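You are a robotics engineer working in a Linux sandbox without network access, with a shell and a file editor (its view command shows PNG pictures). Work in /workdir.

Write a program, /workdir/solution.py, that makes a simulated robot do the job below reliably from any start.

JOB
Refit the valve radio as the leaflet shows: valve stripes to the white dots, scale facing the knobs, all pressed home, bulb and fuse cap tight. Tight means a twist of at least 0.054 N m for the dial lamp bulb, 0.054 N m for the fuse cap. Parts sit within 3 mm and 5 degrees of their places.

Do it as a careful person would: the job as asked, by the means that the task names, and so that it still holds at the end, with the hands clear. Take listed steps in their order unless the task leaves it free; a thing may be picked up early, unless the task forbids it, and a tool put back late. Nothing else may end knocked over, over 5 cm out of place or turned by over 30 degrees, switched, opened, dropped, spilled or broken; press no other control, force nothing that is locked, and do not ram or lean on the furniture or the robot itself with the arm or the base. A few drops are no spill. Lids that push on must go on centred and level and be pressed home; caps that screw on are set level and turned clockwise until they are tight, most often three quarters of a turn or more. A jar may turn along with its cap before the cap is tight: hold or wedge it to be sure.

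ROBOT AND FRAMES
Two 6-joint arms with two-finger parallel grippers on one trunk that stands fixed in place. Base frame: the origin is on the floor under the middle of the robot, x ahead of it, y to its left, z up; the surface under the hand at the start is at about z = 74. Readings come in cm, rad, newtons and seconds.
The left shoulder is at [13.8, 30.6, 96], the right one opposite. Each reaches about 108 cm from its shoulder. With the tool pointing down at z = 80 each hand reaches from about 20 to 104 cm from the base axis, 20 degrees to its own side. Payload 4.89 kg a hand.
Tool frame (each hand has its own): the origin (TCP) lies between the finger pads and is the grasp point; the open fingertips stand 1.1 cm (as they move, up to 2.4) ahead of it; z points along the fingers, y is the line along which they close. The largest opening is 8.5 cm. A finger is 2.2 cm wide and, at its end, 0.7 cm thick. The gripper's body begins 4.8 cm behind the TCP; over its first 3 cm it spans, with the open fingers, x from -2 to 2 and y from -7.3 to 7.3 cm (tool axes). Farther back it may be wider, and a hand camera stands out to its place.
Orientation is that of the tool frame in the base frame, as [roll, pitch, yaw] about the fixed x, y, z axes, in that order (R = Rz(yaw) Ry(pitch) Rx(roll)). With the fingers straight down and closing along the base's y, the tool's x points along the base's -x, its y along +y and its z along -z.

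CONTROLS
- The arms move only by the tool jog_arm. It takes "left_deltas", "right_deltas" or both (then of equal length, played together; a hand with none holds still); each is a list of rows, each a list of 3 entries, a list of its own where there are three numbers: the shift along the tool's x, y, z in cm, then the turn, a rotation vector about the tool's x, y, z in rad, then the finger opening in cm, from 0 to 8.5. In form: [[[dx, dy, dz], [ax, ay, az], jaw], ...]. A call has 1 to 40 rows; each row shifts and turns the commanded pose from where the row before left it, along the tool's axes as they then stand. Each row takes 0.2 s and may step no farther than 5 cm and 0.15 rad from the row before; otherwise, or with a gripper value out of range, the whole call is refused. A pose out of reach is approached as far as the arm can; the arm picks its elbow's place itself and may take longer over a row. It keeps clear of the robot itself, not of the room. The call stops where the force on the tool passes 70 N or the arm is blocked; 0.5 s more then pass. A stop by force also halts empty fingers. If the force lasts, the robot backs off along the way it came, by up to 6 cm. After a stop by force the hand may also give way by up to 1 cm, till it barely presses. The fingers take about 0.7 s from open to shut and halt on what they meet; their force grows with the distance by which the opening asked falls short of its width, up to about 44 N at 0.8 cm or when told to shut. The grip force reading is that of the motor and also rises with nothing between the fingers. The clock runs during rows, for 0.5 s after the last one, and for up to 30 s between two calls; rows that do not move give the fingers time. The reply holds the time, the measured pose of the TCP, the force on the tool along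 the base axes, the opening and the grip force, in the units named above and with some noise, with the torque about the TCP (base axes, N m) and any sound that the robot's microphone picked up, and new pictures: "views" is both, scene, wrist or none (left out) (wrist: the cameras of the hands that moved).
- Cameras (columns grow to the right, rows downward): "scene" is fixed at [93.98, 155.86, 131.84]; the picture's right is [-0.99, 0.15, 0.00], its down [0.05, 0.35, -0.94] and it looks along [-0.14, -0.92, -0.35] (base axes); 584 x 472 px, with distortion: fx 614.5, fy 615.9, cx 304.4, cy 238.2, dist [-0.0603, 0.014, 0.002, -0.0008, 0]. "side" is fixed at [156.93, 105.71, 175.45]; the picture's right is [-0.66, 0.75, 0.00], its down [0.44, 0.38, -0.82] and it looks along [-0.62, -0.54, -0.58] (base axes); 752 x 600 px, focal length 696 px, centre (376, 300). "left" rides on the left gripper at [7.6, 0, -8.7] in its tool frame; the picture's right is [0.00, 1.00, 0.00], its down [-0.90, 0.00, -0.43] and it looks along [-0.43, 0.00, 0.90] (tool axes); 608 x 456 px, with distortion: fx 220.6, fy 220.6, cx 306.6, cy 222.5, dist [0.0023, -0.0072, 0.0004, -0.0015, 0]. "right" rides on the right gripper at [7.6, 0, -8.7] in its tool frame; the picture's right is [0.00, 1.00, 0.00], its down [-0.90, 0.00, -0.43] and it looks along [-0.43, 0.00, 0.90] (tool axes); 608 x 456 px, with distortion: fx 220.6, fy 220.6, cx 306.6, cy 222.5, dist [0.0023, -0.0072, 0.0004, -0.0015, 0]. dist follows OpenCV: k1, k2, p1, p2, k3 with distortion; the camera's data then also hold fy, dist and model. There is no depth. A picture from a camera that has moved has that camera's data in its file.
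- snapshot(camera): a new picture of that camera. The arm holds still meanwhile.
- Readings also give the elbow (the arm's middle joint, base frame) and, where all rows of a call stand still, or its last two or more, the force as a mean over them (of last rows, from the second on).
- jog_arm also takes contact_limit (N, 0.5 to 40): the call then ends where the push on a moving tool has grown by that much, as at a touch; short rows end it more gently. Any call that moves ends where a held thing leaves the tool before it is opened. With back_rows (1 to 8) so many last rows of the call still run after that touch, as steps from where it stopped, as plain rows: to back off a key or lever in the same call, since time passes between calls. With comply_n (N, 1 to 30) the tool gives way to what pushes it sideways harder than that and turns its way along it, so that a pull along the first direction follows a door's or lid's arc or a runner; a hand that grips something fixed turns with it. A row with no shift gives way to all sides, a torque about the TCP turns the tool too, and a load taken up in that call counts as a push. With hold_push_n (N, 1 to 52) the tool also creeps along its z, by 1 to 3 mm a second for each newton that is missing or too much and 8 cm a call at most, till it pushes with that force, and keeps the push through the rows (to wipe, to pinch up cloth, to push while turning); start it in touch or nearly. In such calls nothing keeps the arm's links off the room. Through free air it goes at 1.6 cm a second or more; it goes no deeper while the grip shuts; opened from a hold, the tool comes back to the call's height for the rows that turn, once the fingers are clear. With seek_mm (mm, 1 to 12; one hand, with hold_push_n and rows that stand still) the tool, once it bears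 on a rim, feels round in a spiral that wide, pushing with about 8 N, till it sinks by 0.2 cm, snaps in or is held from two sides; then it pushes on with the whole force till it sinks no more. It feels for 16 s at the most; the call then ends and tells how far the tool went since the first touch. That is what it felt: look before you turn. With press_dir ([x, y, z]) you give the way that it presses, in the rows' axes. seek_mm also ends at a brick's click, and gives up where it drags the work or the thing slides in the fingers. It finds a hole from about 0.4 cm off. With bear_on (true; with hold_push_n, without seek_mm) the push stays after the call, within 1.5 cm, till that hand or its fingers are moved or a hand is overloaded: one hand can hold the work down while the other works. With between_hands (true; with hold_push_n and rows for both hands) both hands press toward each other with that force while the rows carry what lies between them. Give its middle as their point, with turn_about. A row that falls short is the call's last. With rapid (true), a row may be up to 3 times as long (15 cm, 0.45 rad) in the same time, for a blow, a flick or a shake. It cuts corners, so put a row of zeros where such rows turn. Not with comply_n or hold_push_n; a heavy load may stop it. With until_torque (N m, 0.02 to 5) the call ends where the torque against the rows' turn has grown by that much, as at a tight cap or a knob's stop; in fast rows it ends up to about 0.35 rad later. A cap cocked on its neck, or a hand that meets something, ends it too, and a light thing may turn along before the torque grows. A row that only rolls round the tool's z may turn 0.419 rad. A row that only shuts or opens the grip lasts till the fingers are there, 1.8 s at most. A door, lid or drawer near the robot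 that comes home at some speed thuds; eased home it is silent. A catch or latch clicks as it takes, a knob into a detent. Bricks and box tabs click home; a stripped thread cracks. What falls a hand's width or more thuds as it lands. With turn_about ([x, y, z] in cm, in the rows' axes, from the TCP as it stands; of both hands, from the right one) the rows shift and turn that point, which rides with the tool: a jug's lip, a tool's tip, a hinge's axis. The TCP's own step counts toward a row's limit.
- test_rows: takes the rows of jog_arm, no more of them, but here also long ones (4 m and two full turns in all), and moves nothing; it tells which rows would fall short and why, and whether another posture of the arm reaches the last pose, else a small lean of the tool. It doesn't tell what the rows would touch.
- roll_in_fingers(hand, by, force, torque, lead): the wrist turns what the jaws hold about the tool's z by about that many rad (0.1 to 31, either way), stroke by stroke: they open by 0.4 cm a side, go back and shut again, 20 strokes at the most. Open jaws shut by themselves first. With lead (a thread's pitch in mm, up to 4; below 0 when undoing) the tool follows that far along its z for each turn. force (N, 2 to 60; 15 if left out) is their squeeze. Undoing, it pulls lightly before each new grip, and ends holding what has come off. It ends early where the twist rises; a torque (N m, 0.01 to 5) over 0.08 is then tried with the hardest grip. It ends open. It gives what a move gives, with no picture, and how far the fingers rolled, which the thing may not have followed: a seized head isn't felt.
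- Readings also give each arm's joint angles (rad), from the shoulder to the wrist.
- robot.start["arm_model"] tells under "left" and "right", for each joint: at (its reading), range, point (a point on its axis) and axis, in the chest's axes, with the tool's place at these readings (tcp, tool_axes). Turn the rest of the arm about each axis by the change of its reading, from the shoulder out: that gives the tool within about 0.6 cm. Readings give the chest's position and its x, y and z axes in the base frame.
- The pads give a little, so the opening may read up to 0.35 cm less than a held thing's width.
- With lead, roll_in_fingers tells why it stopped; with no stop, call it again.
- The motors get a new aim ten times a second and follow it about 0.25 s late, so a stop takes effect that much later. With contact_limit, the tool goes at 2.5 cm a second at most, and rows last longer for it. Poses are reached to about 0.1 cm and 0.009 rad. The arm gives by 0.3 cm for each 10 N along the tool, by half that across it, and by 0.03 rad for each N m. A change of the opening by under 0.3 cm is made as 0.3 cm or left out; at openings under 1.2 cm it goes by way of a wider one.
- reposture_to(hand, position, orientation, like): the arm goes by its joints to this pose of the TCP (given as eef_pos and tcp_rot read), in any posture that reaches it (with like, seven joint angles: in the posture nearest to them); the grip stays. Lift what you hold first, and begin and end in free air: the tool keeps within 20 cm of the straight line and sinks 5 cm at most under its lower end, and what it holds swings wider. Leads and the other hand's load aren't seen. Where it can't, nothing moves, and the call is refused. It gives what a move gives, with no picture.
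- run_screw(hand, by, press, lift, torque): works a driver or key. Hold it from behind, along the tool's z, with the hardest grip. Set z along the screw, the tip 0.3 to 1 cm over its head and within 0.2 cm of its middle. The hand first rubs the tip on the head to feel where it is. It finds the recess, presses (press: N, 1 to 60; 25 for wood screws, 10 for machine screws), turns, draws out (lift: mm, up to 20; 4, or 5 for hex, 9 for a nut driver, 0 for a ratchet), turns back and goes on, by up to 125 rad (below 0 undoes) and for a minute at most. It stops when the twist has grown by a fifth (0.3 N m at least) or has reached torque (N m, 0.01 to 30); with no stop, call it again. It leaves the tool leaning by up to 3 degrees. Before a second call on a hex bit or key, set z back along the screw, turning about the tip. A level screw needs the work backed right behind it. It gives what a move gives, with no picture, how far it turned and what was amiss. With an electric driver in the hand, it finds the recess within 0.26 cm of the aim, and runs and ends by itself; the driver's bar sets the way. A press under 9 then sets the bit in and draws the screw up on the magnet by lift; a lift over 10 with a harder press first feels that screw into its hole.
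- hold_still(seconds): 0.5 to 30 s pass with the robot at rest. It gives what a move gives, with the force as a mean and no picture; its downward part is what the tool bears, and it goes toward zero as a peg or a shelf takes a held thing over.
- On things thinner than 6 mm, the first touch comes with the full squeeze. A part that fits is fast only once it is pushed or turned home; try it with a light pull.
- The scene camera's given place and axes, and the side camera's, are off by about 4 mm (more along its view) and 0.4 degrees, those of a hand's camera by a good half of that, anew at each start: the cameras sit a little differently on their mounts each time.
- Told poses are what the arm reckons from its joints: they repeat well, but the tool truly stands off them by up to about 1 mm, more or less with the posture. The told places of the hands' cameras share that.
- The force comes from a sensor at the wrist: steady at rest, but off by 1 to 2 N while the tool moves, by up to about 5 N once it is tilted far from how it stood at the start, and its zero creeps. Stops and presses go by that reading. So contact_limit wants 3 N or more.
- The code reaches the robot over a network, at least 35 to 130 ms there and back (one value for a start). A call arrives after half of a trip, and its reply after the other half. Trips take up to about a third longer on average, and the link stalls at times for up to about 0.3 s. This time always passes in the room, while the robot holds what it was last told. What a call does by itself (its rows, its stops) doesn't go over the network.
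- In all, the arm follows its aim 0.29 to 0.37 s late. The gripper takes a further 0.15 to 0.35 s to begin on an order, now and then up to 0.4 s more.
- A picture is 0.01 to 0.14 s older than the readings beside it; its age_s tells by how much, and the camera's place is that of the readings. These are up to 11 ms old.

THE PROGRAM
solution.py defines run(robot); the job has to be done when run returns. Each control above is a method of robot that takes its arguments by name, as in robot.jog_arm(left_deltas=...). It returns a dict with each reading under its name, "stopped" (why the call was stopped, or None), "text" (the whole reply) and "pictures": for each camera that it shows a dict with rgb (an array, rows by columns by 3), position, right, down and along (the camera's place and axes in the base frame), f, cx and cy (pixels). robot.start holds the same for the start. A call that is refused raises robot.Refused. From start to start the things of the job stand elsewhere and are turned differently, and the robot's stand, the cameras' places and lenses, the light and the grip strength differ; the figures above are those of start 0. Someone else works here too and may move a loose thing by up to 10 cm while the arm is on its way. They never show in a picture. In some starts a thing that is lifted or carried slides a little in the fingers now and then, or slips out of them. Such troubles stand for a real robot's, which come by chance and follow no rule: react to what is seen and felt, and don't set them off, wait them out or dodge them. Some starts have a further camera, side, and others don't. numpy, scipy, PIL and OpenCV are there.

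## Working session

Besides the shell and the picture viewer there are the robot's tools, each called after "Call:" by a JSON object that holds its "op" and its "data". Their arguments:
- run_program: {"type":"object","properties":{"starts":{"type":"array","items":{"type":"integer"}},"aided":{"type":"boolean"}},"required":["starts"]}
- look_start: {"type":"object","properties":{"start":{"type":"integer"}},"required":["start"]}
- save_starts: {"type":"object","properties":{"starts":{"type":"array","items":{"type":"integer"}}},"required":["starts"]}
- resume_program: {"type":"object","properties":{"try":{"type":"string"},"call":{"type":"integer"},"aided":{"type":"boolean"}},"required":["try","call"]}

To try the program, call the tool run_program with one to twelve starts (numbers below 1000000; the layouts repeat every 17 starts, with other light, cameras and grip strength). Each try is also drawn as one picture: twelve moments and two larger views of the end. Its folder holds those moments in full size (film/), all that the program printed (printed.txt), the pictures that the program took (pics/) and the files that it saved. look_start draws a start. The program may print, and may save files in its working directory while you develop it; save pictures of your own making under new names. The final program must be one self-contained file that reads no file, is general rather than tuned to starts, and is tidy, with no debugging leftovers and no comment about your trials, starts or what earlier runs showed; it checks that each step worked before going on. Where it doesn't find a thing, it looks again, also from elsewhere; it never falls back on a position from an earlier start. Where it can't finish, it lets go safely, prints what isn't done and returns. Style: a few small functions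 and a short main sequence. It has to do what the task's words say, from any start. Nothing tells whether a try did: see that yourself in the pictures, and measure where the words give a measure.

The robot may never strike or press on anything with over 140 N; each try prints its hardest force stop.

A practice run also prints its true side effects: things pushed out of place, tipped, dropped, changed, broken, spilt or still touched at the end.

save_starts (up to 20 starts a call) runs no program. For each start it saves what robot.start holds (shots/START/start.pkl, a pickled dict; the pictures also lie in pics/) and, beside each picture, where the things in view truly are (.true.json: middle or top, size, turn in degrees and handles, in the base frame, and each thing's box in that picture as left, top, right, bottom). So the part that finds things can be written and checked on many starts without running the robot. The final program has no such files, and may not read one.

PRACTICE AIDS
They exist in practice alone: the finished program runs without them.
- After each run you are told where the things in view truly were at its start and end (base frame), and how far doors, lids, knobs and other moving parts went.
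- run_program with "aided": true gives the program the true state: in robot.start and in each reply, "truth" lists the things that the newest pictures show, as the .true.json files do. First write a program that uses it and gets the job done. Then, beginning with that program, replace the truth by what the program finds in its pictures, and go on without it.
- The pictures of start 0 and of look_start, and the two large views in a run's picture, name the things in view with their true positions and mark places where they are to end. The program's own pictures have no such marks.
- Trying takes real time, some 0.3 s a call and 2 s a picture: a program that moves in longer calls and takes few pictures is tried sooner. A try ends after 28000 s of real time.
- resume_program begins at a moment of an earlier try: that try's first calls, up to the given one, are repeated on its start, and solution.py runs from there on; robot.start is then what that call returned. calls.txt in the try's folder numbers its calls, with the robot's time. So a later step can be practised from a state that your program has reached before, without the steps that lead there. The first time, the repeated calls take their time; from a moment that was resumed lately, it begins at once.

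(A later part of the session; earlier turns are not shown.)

```bash
cd /workdir && wc -l src/*.py && cat mk.sh
```

```text
   78 src/10_geometry.py
   56 src/20_kinematics.py
   57 src/25_hand.py
  129 src/30_pictures.py
  141 src/35_models.py
  131 src/40_fitting.py
  135 src/45_finding.py
  113 src/50_solids.py
  114 src/55_planning.py
  126 src/60_bench.py
  160 src/65_looking.py
  258 src/70_handling.py
   76 src/80_main.py
 1574 total
#!/bin/bash
cat src/[0-8]*.py xlib.py $1 > solution.py
```

```bash
cd /workdir && cat src/10_geometry.py src/20_kinematics.py src/25_hand.py src/30_pictures.py
```

```text
"""Refits the valve radio in the order of its leaflet. Lengths are in cm, poses are 4 x 4 matrices."""
import functools
import itertools
from dataclasses import dataclass, replace

import cv2
import numpy as np
from scipy.optimize import least_squares, minimize
from scipy.spatial.transform import Rotation

X, Y, Z = np.eye(3)
TABLE_Z, TRAY_Z, RACK_Z, DECK_Z = 74.0, 76.2, 76.4, 78.6


class Trouble(Exception):
    """A step did not work out; the text tells how."""


# ---------------------------------------------------------------- poses

def unit(v):
    return np.asarray(v, float) / np.linalg.norm(v, axis=-1, keepdims=True)


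def pose(position=(0, 0, 0), rotation=np.eye(3)):
    T = np.eye(4)
    T[:3, :3], T[:3, 3] = rotation, position
    return T


def shift(x=0.0, y=0.0, z=0.0):
    return pose((x, y, z))


def turn(vector):
    return pose(rotation=Rotation.from_rotvec(vector).as_matrix())


def flat(x, y, z, yaw):
    return shift(x, y, z) @ turn(Z * yaw)


def aimed(position, z_axis, x_hint):
    """The pose with this z axis whose x axis is nearest to the hint."""
    z = unit(z_axis)
    y = unit(np.cross(z, x_hint))
    return pose(position, np.c_[np.cross(y, z), y, z])


def inverse(T):
    return np.linalg.inv(T)


def apply(T, points):
    return np.asarray(points, float) @ T[:3, :3].T + T[:3, 3]


def rotvec(T):
    return Rotation.from_matrix(T[:3, :3]).as_rotvec()


def gap(A, B):
    """Distance and angle between two poses."""
    return np.linalg.norm(A[:3, 3] - B[:3, 3]), np.linalg.norm(rotvec(inverse(A) @ B))


def compass(count):
    return np.arange(count) * 2 * np.pi / count


def heading(angle):
    return np.array([np.cos(angle), np.sin(angle), 0.0])


def yaw_of(T):
    return np.arctan2(T[1, 0], T[0, 0])


# ---------------------------------------------------------------- arm kinematics

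UPPER_ARM, FOREARM, SIDE_STEP, WRIST, HAND = 42.5, 39.2, 13.4, 10.0, 24.2
ROLL_LIMIT = 3.0


def shoulder(side):
    """side is +1 for the left arm and -1 for the right one."""
    return np.array([6.0, 42.0 * side, 96.0])


def dot(a, b):
    return (a * b).sum(-1)


def arm_plane(azimuth):
    zero = np.zeros_like(azimuth)
    return np.stack([np.cos(azimuth), np.sin(azimuth), zero], -1), np.stack([-np.sin(azimuth), np.cos(azimuth), zero], -1)


def forward(side, joints):
    """Tool poses for rows of six joint angles, and the points elbow, forearm end, first and second wrist."""
    pan, lift, bend, pitch, swing, roll = np.asarray(joints).T[:, :, None]
    out, across = arm_plane(-side * pan[:, 0])
    elbow = shoulder(side) + UPPER_ARM * (np.sin(lift) * out + np.cos(lift) * Z)
    end = elbow + FOREARM * (np.sin(lift + bend) * out + np.cos(lift + bend) * Z)
    lean = pitch - lift - bend
    link = np.cos(lean) * out + np.sin(lean) * Z
    z = (np.sin(lean) * out - np.cos(lean) * Z) * np.sin(swing) - side * across * np.cos(swing)
    x = -link * np.cos(roll) + side * np.cross(z, link) * np.sin(roll)
    first = end - side * SIDE_STEP * across
    second = first + WRIST * link
    tools = np.tile(np.eye(4), (len(z), 1, 1))
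    tools[:, :3] = np.stack([x, np.cross(z, x), z, second + HAND * z], -1)
    return tools, (elbow, end, first, second)


def backward(side, tools):
    """Joint angles (elbow up) for a stack of tool poses, and whether each pose is within reach."""
    x, z = tools[:, :3, 0], tools[:, :3, 2]
    wrist = tools[:, :3, 3] - HAND * z - shoulder(side)
    radius = np.maximum(np.hypot(wrist[:, 0], wrist[:, 1]), SIDE_STEP)
    azimuth = np.arctan2(wrist[:, 1], wrist[:, 0]) + side * np.arcsin(SIDE_STEP / radius)
    out, across = arm_plane(azimuth)
    swing = np.arccos(np.clip(-side * dot(z, across), -1, 1))
    lean = np.arctan2(dot(z, out), -z[:, 2])
    link = np.cos(lean)[:, None] * out + np.sin(lean)[:, None] * Z
    u, v = dot(wrist - WRIST * link, out), (wrist - WRIST * link)[:, 2]
    cosine = (u * u + v * v - UPPER_ARM ** 2 - FOREARM ** 2) / (2 * UPPER_ARM * FOREARM)
    bend = np.arccos(np.clip(cosine, -1, 1))
    lift = np.arctan2(u, v) - np.arctan2(FOREARM * np.sin(bend), UPPER_ARM + FOREARM * np.cos(bend))
    roll = np.arctan2(side * dot(np.cross(link, x), z), -dot(link, x))
    joints = np.stack([-side * azimuth, lift, bend, lean + lift + bend, swing, roll], -1)
    return joints, (bend > 0.1) & (bend < 2.7) & (abs(roll) < ROLL_LIMIT) & (np.sin(swing) > 0.25) & (radius > 25)


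# ---------------------------------------------------------------- moving one hand

def between(A, B, step=4.5, angle=0.14):
    """Poses on the straight way from A (left out) to B."""
    distance, turned = gap(A, B)
    count = int(max(1, np.ceil(distance / step), np.ceil(turned / angle)))
    rotation = rotvec(inverse(A) @ B)
    return [pose(A[:3, 3] + (B - A)[:3, 3] * k, (A @ turn(rotation * k))[:3, :3]) for k in np.arange(1, count + 1) / count]


class Hand:
    def __init__(self, robot, name):
        self.robot, self.name, self.side = robot, name, 1 if name == "left" else -1
        self.mount, self.grey = np.eye(4), np.array([115, 110, 100], np.float32)
        self.read(robot.start)
        self.jaw = min(self.opening, 8.5)

    def read(self, reply):
        self.reply, self.stopped = reply, reply.get("stopped")
        reading = lambda key: np.array(reply[f"{self.name}_{key}"], float)
        self.tool = pose(reading("eef_pos"), Rotation.from_euler("xyz", reading("tcp_rot")).as_matrix())
        self.opening, self.squeeze = float(reading("opening")), float(reading("grasp_force"))
        self.force, self.torque = reading("wrist_force"), reading("torque")

    def play(self, poses, **options):
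        """Runs the tool through the poses; tells whether it got through without a stop."""
        steps = [inverse(A) @ B for A, B in zip([self.tool] + poses, poses)]
        rows = [[step[:3, 3].tolist(), rotvec(step).tolist(), float(self.jaw)] for step in steps]
        for first in range(0, len(rows), 40):
            self.read(self.robot.jog_arm(**{f"{self.name}_deltas": rows[first:first + 40]}, **options))
            if self.stopped:
                return False
        return True

    def line(self, goal, step=4.5, rest=0, **options):
        return self.play(between(self.tool, goal, step) + [goal] * rest, **options)

    def settle(self, goal):
        """Takes out what is left of the way to the goal."""
        for _ in range(3):
            distance, angle = gap(self.tool, goal)
            if distance < 0.025 and angle < 0.003:
                break
            self.line(goal, rest=1)

    def grip(self, jaw):
        self.jaw = float(np.clip(jaw, 0, 8.5))
        self.play([self.tool])

    def rest(self, seconds=0.5):
        self.read(self.robot.hold_still(seconds=seconds))

    def look(self):
        picture = self.robot.snapshot(camera=self.name)["pictures"][self.name]
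        return View(picture, self, self.tool, self.opening)


# ---------------------------------------------------------------- pictures

CAMERA = pose((7.6, 0, -8.7), [[0, -0.902, -0.431], [1, 0, 0], [0, -0.431, 0.902]])


def fingertip(opening):
    """How far the fingertips stand ahead of the TCP."""
    return np.sqrt(5.75 ** 2 - (opening / 2 - 0.57) ** 2) - 3.3


def corners(x, y, z):
    return np.array(list(itertools.product(x, y, z)), float)


def gripper_pieces(opening):
    """The gripper as convex pieces in the tool frame, slightly too large."""
    y, tip = opening / 2, fingertip(opening)
    pad = np.r_[corners((-1.2, 1.2), (y - 0.1, y + 0.95), (tip - 3.9, tip + 0.1)), corners((-1.0, 1.0), (y + 1.6,), (tip - 0.8, tip - 3.9))]
    link = np.r_[corners((-1.5, 1.5), (y, y + 1.5), (tip - 3.3,)), corners((-1.5, 1.5), (y + 3.4,), (tip - 4.6,)),
                 corners((-2.1, 2.1), (y - 0.2,), (tip - 4.0,)), corners((-2.1, 2.1), (0.5, 7.2), (-7.5, -9.0))]
    palm = corners((-3.3, 3.3), (-3.5, 3.5), (-6.0, -9.0))
    return [pad, link, pad * [1, -1, 1], link * [1, -1, 1], palm]


class View:
    """A picture freed of distortion. The hand that took it lends its mount correction and white balance."""

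    def __init__(self, picture, hand, tool, opening):
        self.hand, self.tool, self.opening = hand, tool, opening
        self.told = pose(picture["position"], np.c_[picture["right"], picture["down"], picture["along"]])
        self.focal = np.array([picture["f"], picture.get("fy", picture["f"])])
        self.centre = np.array([picture["cx"], picture["cy"]])
        K = np.array([[self.focal[0], 0, self.centre[0]], [0, self.focal[1], self.centre[1]], [0, 0, 1]])
        raw = np.asarray(picture["rgb"], np.float32)
        maps = cv2.initUndistortRectifyMap(K, np.asarray(picture.get("dist", np.zeros(5)), float), None, K,
                                           raw.shape[1::-1], cv2.CV_32FC1)
        self.rgb = cv2.remap(raw, *maps, cv2.INTER_CUBIC, borderMode=cv2.BORDER_REPLICATE)
        self.rgb = cv2.GaussianBlur(self.rgb, (0, 0), 0.55).clip(0, 255)
        self.hidden = np.ones(raw.shape[:2], np.uint8)
        self.hidden[4:-4, 4:-4] = 0
        for piece in gripper_pieces(opening):
            fill(self.hidden, self.project(apply(tool, piece)), 1)

    @property
    def camera(self):
        return self.told @ self.hand.mount

    def project(self, points):
        camera = self.camera
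        local = (points - camera[:3, 3]) @ camera[:3, :3]
        return local[..., :2] / np.maximum(local[..., 2:], 0.3) * self.focal + self.centre

    def on_level(self, pixels, z):
        """Where the rays of these pixels meet the level z."""
        camera = self.camera
        rays = np.c_[(np.asarray(pixels) - self.centre) / self.focal, np.ones(len(pixels))] @ camera[:3, :3].T
        return camera[:3, 3] + rays * ((z - camera[2, 3]) / np.minimum(rays[:, 2:], -1e-3))

    def shows(self, pixels):
        return sample(self.hidden, pixels, outside=1) == 0

    def tones(self, pixels):
        """Log brightness, redness and yellowness at these pixels, all zero for the bench's grey."""
        logs = np.log((sample(self.rgb, pixels) / self.hand.grey + 0.12) / 1.12)
        return logs @ np.float32([[1 / 3, 1, 0.5], [1 / 3, -1, 0.5], [1 / 3, 0, -1]])


def fill(image, pixels, value):
    hull = cv2.convexHull(np.round(np.clip(pixels, -5000, 5000) * 16).astype(np.int32))
    cv2.fillConvexPoly(image, hull, value, shift=4)


def sample(image, pixels, outside=0):
    """The picture's values at any array of pixel positions."""
    rows = np.asarray(pixels, np.float32).reshape(-1, 2)
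    padded = np.pad(rows, ((0, 256 - len(rows) % 256), (0, 0))).reshape(-1, 256, 2)
    values = cv2.remap(image, padded, None, cv2.INTER_LINEAR, borderValue=(outside,) * 4)
    return values.reshape(-1, *image.shape[2:])[:len(rows)].reshape(pixels.shape[:-1] + image.shape[2:])


def plane_points(frame, xs, ys):
    return frame[:3, 3] + xs[None, :, None] * frame[:3, 0] + ys[:, None, None] * frame[:3, 1]


def bench_grey(views):
    """The median colour of the nearly colourless pixels."""
    pixels = np.concatenate([view.rgb[view.hidden == 0][::5] for view in views]) + 1
    grey = np.median(pixels, 0)
    for width in (0.25, 0.12, 0.06):
        ratio = np.log(pixels / grey)
        grey = np.median(pixels[(np.ptp(ratio, axis=1) < width) & (abs(ratio[:, 1]) < 0.5)], 0)
    return grey


# Each material's tones run from its shaded to its lit end; the last number is the spread of its hue.
COLOURS = {
    "table": ((-0.5, 0.0, -0.005), (0.2, 0.0, -0.005), 0.022),
    "paper": ((0.15, 0.012, 0.035), (0.6, 0.012, 0.035), 0.018),
    "wood": ((-0.5, 0.2, 0.4), (0.4, 0.19, 0.38), 0.04),
    "black": ((-1.6, 0.02, 0.01), (-0.6, 0.01, -0.02), 0.04),
    "dusk": ((-1.7, 0.16, 0.3), (-1.0, 0.15, 0.25), 0.05),
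    "grey": ((-0.3, -0.025, -0.07), (0.3, -0.035, -0.085), 0.02),
    "silver": ((0.55, -0.025, -0.07), (1.0, -0.05, -0.13), 0.035),
    "brass": ((0.0, 0.02, 0.08), (0.5, 0.07, 0.22), 0.03),
    "brown": ((-1.0, 0.37, 0.39), (-0.15, 0.13, 0.08), 0.04),
    "red": ((-0.8, 1.05, 0.64), (0.0, 0.6, 0.3), 0.09),
    "gold": ((-0.7, 0.2, 0.7), (0.3, 0.22, 1.0), 0.1),
    "blue": ((-0.6, -0.43, -0.76), (0.25, -0.17, -0.4), 0.07),
    "green": ((-0.7, -0.53, 0.09), (0.3, -0.2, 0.0), 0.06),
}


def colour_odds(tones):
    """For each tone, the odds of the materials in COLOURS (last axis)."""
    likeness = []
    for shaded, lit, spread in COLOURS.values():
        scale = np.float32([0.15, spread, spread])
        span, offset = np.float32(np.subtract(lit, shaded)) / scale, (tones - np.float32(shaded)) / scale
        miss = offset - np.clip(offset @ span / (span @ span), 0, 1)[..., None] * span
        likeness.append((1 + np.einsum("...i,...i", miss, miss) / 6) ** -4)
    likeness = np.stack(likeness, -1)
    return likeness / (likeness.sum(-1, keepdims=True) + 0.01)


def odds_of(odds, materials):
    """The odds of any of the materials that the text names."""
    return sum(odds[..., list(COLOURS).index(name)].astype(np.float32) for name in materials.split())
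```

```bash
cd /workdir && cat src/35_models.py src/40_fitting.py
```

```text
# ---------------------------------------------------------------- shapes

def lathe(profile, x=0.0, y=0.0, sides=32):
    """The corners of a round convex piece, from its (z, radius) profile."""
    return np.array([(x + r * np.cos(a), y + r * np.sin(a), z) for z, r in profile for a in compass(sides)])


def faces(x, y, z):
    """A block as six pieces, so that its inner edges count too."""
    spans = [x, y, z]
    return [corners(*spans[:axis], (end,), *spans[axis + 1:]) for axis in range(3) for end in spans[axis]]


def patch(x, y, width, depth):
    return corners((x - width / 2, x + width / 2), (y - depth / 2, y + depth / 2), (0,))


def disc(x, y, radius):
    return lathe([(0, radius)], x, y)


def area(x, y, width, depth, step=0.25):
    """Points that fill a rectangle."""
    spread = lambda middle, size: middle + np.linspace(-size / 2, size / 2, int(size / step) + 2)
    return corners(spread(x, width), spread(y, depth), (0,))


def border(x, y, width, depth):
    points = area(x, y, width, depth)
    return points[np.maximum(abs(points[:, 0] - x) / width, abs(points[:, 1] - y) / depth) > 0.499]


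def spots(places, radius):
    return np.concatenate([lathe([(0, radius), (0, radius / 2)], x, y, 12) for x, y in places])


def rings(places, radius):
    return np.concatenate([disc(x, y, radius) for x, y in places])


# ---------------------------------------------------------------- the parts

PIN = 1.3


@dataclass(eq=False)
class Kind:
    """A part's shape. Its frame has the origin at the foot and z up its axis; a valve's stripe faces -y."""
    pieces: list
    half: tuple  # half widths along x and y
    bands: tuple  # the sides: (materials, from z, to z)
    top: tuple  # the end: (materials, radius of a ring that has them)
    grip: tuple  # the stretch of the axis that the pads may hold
    symmetry: int = 0  # how many rolls are alike; 0 for any
    pins: tuple = ()
    square: bool = False

    def __post_init__(self):
        self.height = max(piece[:, 2].max() for piece in self.pieces)


def pinned(body, pins, **rest):
    return Kind(body + [lathe([(0, 0.07), (0.15, 0.12), (PIN, 0.12)], x, y, 8) for x, y in pins], pins=pins, **rest)


def valve(base, glass, radius, height):
    body = [lathe([(PIN, 1.42), (3.3, 1.42)]),
            lathe([(3.3, radius - 0.1), (3.55, radius), (height - 1.15, radius), (height - 0.4, 0.73 * radius), (height, 0.27)])]
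    return pinned(body, ((0, 0.95), (0, -0.65), (0.8, 0), (-0.8, 0)), half=(radius, radius), symmetry=1,
                  bands=((base, PIN, 3.3), (glass, 3.3, height - 0.5)), top=((glass, 0.6),), grip=(3.6, height - 1.15))


BLACK, METAL = "black dusk", "table grey silver paper brass"
KINDS = {
    "mixer": valve(BLACK, "red", 1.32, 7.28),
    "detector": valve(BLACK, "gold", 1.32, 7.28),
    "amplifier": valve(BLACK, "grey", 1.32, 7.28),
    "output": valve("brown", BLACK, 1.47, 8.45),
    "rectifier": valve("brown", METAL, 1.49, 9.08),
    "capacitor": pinned([lathe([(PIN, 1.53), (6.95, 1.53), (7.05, 1.43)])], ((0.6, 0), (-0.6, 0)), half=(1.53, 1.53),
                        bands=(("blue", PIN, 7.05),), top=((METAL, 0.7),), grip=(2.0, 6.9), symmetry=2),
    "coil can": pinned(faces((-1.48, 1.48), (-1.48, 1.48), (PIN, 6.75)), tuple(itertools.product((0.7, -0.7), repeat=2)),
                       half=(1.48, 1.48), bands=(("silver grey", PIN, 6.75),), top=(("silver grey", 1.0),), grip=(2.0, 6.7),
                       symmetry=4, square=True),
    "plug": pinned(faces((-1.37, 1.37), (-1.0, 1.0), (PIN, 3.4)), ((0.45, 0), (-0.45, 0)), half=(1.37, 1.0),
                   bands=(("green", PIN, 3.4),), top=(("green", 0.6),), grip=(1.5, 3.3), symmetry=2, square=True),
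    "bulb": Kind([lathe([(0, 0.25), (0.1, 0.36), (0.95, 0.36)]), lathe([(0.95, 0.57), (2.4, 0.65), (2.87, 0.25)])],
                 half=(0.62, 0.62), bands=(("gold", 0.95, 2.7),), top=(("gold", 0.3),), grip=(1.2, 2.5)),
    "aerial": pinned([lathe([(PIN, 0.75), (4.24, 0.75)]), lathe([(4.24, 0.44), (9.6, 0.44)]), lathe([(9.6, 0.52), (10.0, 0.52)])],
                     ((0, 0),), half=(0.75, 0.75), bands=((BLACK + " brown", PIN, 4.24),), top=(), grip=(4.6, 9.4)),
    "screening can": Kind([lathe([(0, 2.0), (6.34, 2.0), (6.68, 1.71)]), lathe([(6.69, 0.88)])], half=(2.0, 2.0),
                          bands=(), top=((METAL, 1.3), (BLACK, 0.5)), grip=(2.0, 6.3)),
    "knob": Kind([lathe([(0, 1.52), (1.56, 1.52), (1.78, 1.32)]), lathe([(1.79, 0.9)])], half=(1.52, 1.52),
                 bands=(), top=(("brass", 1.12), ("gold wood", 0.5)), grip=(0.2, 1.56)),
    "fuse cap": Kind([lathe([(0, 1.11), (2.35, 1.11)]), lathe([(2.36, 1.04)])], half=(1.11, 1.11),
                     bands=((BLACK, 0, 2.35),), top=(("black table grey", 0.6),), grip=(0.5, 2.35)),
    "fuse": Kind([lathe([(0, 0.29), (3.2, 0.29)]), lathe([(3.21, 0.28)])], half=(0.29, 0.29),
                 bands=(), top=((METAL, 0.1),), grip=(0.5, 3.2)),
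    "scale": Kind(faces((-9.9, 9.9), (-0.2, 0.2), (0, 10.0)), half=(9.9, 0.2), bands=(), top=(), grip=(5.0, 10.0),
                  symmetry=1, square=True),
}

# The deck's frame: x along the valve row toward the mixer, y from the knobs to the scale, z = 0 on the deck.
VALVE_X = {"rectifier": -13.0, "output": -6.5, "detector": 0.0, "amplifier": 6.5, "mixer": 13.0}
VALVE_Y = -1.3
PLATES = [(-4.8, 5.2), (2.5, 5.2), (9.0, 5.2)]
FUSE_HOLDER, LAMP_HOLDER, SHAFTS = (-14.0, -8.0), (15.0, 5.2), [(0.0, -8.2), (6.5, -8.2), (13.0, -8.2)]
DECK_MARKS = ([disc(x, VALVE_Y, 1.54) for x in (-13.0, -6.5, 0.0)] + [patch(x, y, 3.4, 3.4) for x, y in PLATES]
              + [patch(-7.5, -8.0, 3.2, 2.4), patch(-15.0, 9.5, 2.2, 2.2)]
              + [patch(x, -4.6, 4.4, 1.0) for x in VALVE_X.values()] + [disc(x, -3.55, 0.22) for x in VALVE_X.values()])
BROWN_PLACES = PLATES + [(x, VALVE_Y) for x in (-13.0, -6.5, 0.0)] + [(-7.5, -8.0)]
DECK_LOOK = [("brown", DECK_Z, spots(BROWN_PLACES, 1.1), 1.0), ("brown", DECK_Z, rings(BROWN_PLACES, 2.9), -1.0),
             ("red", DECK_Z, area(13, -4.6, 3.6, 0.4), 0.3), ("gold", DECK_Z, area(0, -4.6, 3.6, 0.4), 0.3)]

# The rack is the wooden tray with the holes, the tray the one with the scale. Their frames lie in the middle of their tops.
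RACK_HOLES = [(x, y) for x in (6.3, 0.0, -6.3) for y in (-3.5, 4.0, 11.5) if (x, y) != (-6.3, 11.5)]
RACK_FLATS = [(-3.0, -8.5), (3.15, 0.25), (3.15, 7.75), (-3.15, 0.25), (5.0, -7.5)]
AERIAL_HOLE, PLUG_HOLE, BULB_HOLE = (-6.3, 11.5), (2.0, -11.0), (-6.0, -5.0)
KNOB_PLACES = [(-6.0, 5.5), (-0.5, 5.5), (-3.5, 0.25)]
CAN_PLACES, FUSE_PLACE, CAP_PLACE, SCALE_PLACE = [(-6.0, 11.5), (0.0, 11.5)], (-1.0, -5.0), (-3.5, -11.0), (5.2, 0.0)
RACK_MARKS = [disc(x, y, 1.08) for x, y in RACK_HOLES] + [disc(*PLUG_HOLE, 0.72), patch(0, 0, 18, 30) + [0, 0, -0.01]]
TRAY_MARKS = [disc(*BULB_HOLE, 0.5), patch(0, 0, 18, 30)]


def wood_look(z, width, depth):
    return [("wood", z, area(0, 0, width - 1, depth - 1, 0.5), 0.3), ("wood", z, border(0, 0, width - 1.5, depth - 1.5), 0.4),
            ("wood", z, border(0, 0, width + 1.5, depth + 1.5), -0.7)]


RACK_LOOK = wood_look(RACK_Z, 18, 30) + [("wood", RACK_Z, spots(RACK_HOLES, 0.7), -0.7), ("wood", RACK_Z, rings(RACK_HOLES, 2.4), 0.7)]
TRAY_LOOK = wood_look(TRAY_Z, 18, 30) + [("wood", 78.0, spots(KNOB_PLACES + [CAP_PLACE], 0.9), -0.7),
                                          ("wood", TRAY_Z, area(-3.5, -5, 8, 4), 0.7)]
SPARE_LOOK, SPARE_MARKS = wood_look(TRAY_Z, 15, 28), [patch(0, 0, 15, 28)]

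LEAFLET_SHEET = turn(X * np.radians(57))
LEAFLET_MARKS = [apply(LEAFLET_SHEET, patch(0, 15, 42, 30))]
LEAFLET_LOOK = ([("paper", TABLE_Z, area(0, 1.5, 40, 1), 1.0), ("paper", TABLE_Z, area(0, -2, 40, 1), -1.0)]
                + [("paper", TABLE_Z + z, area(side * x, 0.65 * z, 0.5, 1), weight)
                   for z in (0, 8, 16) for side in (1, -1) for x, weight in ((20, 0.15), (23, -0.15))])


# ---------------------------------------------------------------- fitting models to pictures

def in_sight(view, points, solids):
    """Which of the points no solid hides from the camera."""
    runs = np.array([0.7, 1.5, 2.5, 4.0, 6.0, 9.0])[:, None]
    return (distances(solids, points + runs[..., None] * unit(view.camera[:3, 3] - points), 1.0) > 0.04 * runs).all(0)


def outline(view, pieces, T, spacing=2.5):
    """Model points on the outlines that the view shows, with their outward normals in the picture."""
    cover, eye, found = view.hidden.copy(), apply(inverse(T), view.camera[:3, 3]), []
    for vertices in sorted(pieces, key=lambda piece: np.linalg.norm(piece.mean(0) - eye)):
        pixels = view.project(apply(T, vertices))
        ring = cv2.convexHull(pixels.astype(np.float32), returnPoints=False)[:, 0]
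        ring = np.r_[ring, ring[0]]
        sides = np.diff(pixels[ring], axis=0) + 1e-9
        run = np.r_[0, np.cumsum(np.linalg.norm(sides, axis=1))]
        if 6 < run[-1] < 4000:
            at = np.arange(spacing / 2, run[-1], spacing)
            points = np.stack([np.interp(at, run, vertices[ring, axis]) for axis in range(3)], -1)
            normals = unit(sides[np.searchsorted(run, at) - 1][:, ::-1] * [1, -1])
            spots = view.project(apply(T, points))
            free = (sample(cover, spots + 1.5 * normals, 1) == 0) & (sample(cover, spots - 1.5 * normals, 1) == 0)
            found.append((points[free], normals[free]))
        if np.ptp(vertices[:, 2]) > 0 or np.ptp(vertices[:, 0]) < 10:
            fill(cover, pixels, 1)
    return [np.concatenate(column) for column in zip(*found)] if found else (np.zeros((0, 3)), np.zeros((0, 2)))


def nearest_edges(view, pixels, normals, reach):
    """The edge next to each pixel along its normal, and a weight for its contrast."""
    steps = np.arange(-reach - 1.5, reach + 1.6, 0.5)
    line = pixels[:, None] + steps[None, :, None] * normals[:, None]
    along = (normals[:, ::-1] * [1, -1])[:, None]
    profile = np.sqrt(sum(sample(view.rgb, line + k * along) for k in (-1, 0, 1)) / 3 / view.hand.grey + 0.05)
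    slope = np.linalg.norm(profile[:, 3:] - profile[:, :-3], axis=2)
    middle = (steps[3:] + steps[:-3]) / 2
    before, here, after = slope[:, :-2], slope[:, 1:-1], slope[:, 2:]
    merit = np.sqrt(here) * ((here > before) & (here >= after)) * np.exp(-(middle[1:-1] / reach) ** 2)
    pick = np.arange(len(pixels)), merit.argmax(1)
    nudge = 0.25 * (before - after)[pick] / np.minimum((before - 2 * here + after)[pick], -1e-6)
    weight = np.clip((here[pick] - 0.03) / 0.08, 0, 1) * (merit[pick] > 0)
    return pixels + (middle[1:-1][pick[1]] + nudge.clip(-0.5, 0.5))[:, None] * normals, weight


def fit_edges(views, pieces, place, slack, reaches=(6, 4, 2.5, 2), solids=()):
    """Finds the numbers n for which the model at place(n, view) lies on the pictures' edges.

    slack tells how far each number may be from zero. Also gives the share of the outline that met an edge."""
    numbers, share = np.zeros(len(slack)), 0.0
    for reach in reaches:
        marks = []
        for view in views:
            T = place(numbers, view)
            points, normals = outline(view, pieces, T)
            seen = in_sight(view, apply(T, points), solids) if len(solids) else slice(None)
            points, normals = points[seen], normals[seen]
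            if len(points) > 8:
                marks.append((view, points, normals, *nearest_edges(view, view.project(apply(T, points)), normals, reach)))
        if not marks:
            return numbers, 0.0
        weights = np.concatenate([mark[4] for mark in marks])

        def misses(n):
            return np.concatenate([dot(view.project(apply(place(n, view), points)) - edges, normals)
                                   for view, points, normals, edges, _ in marks])

        for _ in range(4):
            miss = misses(numbers)
            slopes = np.stack([misses(numbers + 1e-4 * e) - miss for e in np.eye(len(slack))], 1) / 1e-4
            weighted = slopes.T * weights / (1 + (miss / (0.3 * reach)) ** 2)
            prior = 1 / np.asarray(slack, float) ** 2
            numbers = numbers - np.linalg.solve(weighted @ slopes + np.diag(prior), weighted @ miss + prior * numbers)
        share = np.mean((abs(misses(numbers)) < 1.0) & (weights > 0.2))
    return numbers, share


def nudged(T, n):
    """T moved on its level by n = (x, y, yaw)."""
    return shift(*T[:3, 3]) @ flat(n[0], n[1], 0, n[2]) @ pose(rotation=T[:3, :3])


def fit_flat(views, pieces, T, reaches=(6, 4, 2.5, 2), solids=(), slack=(1.0, 1.0, 0.3)):
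    """Refines the pose of a thing that rests on a level surface."""
    n, share = fit_edges(views, pieces, lambda n, view: nudged(T, n), slack, reaches, solids)
    return nudged(T, n), share


class Chart:
    """The odds of the materials on level planes round a place, merged from several views."""

    def __init__(self, views, middle, reach, cell=0.25):
        self.views, self.cell, self.levels = views, cell, {}
        self.xs, self.ys = (middle[axis] + np.arange(-reach, reach, cell) for axis in range(2))

    def odds(self, z, colour):
        z = round(z, 1)
        if z not in self.levels:
            points = plane_points(shift(z=z), self.xs, self.ys).astype(np.float32)
            total, weights = np.zeros(points.shape[:2] + (len(COLOURS),), np.float32), np.full(points.shape[:2], 1e-3, np.float32)
            for view in self.views:
                rays, pixels = view.camera[:3, 3] - points, view.project(points)
                weight = (rays[..., 2] ** 2 / dot(rays, rays)) ** 4 * (30 / rays[..., 2]) ** 2
                seen = view.shows(pixels) & (weight > 0.003)
                if seen.any():
                    total[seen] += colour_odds(view.tones(pixels[seen])) * weight[seen, None]
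                    weights[seen] += weight[seen]
            self.levels[z] = (total / weights[..., None]).astype(np.float16)
        return odds_of(self.levels[z], colour)

    def match(self, look, yaws, count=1, apart=3.0, allowed=True):
        """The best (score, x, y, yaw) for a look: a list of (colour, level, points, weight)."""
        radius = int(max(np.linalg.norm(term[2], axis=1).max() for term in look) / self.cell) + 2
        maps = {term[:2]: self.odds(term[1], term[0]) for term in look}
        scores = []
        for yaw in yaws:
            kernels = {key: np.zeros((2 * radius + 1,) * 2, np.float32) for key in maps}
            for colour, z, points, weight in look:
                column, row = np.round(apply(turn(Z * yaw), points)[:, :2] / self.cell + radius).astype(int).T
                np.add.at(kernels[colour, z], (row, column), weight / len(points))
            scores.append(sum(cv2.filter2D(maps[key], -1, kernels[key], borderType=cv2.BORDER_CONSTANT) for key in maps))
        best, best_yaw = np.max(scores, 0), np.asarray(yaws)[np.argmax(scores, 0)]
        best[~np.broadcast_to(allowed, best.shape)] = -1
        found = []
        for _ in range(count):
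            row, column = np.unravel_index(best.argmax(), best.shape)
            found.append((best[row, column], self.xs[column], self.ys[row], best_yaw[row, column]))
            best[np.hypot(*np.meshgrid(self.xs - self.xs[column], self.ys - self.ys[row])) < apart] = -1
        return found
```

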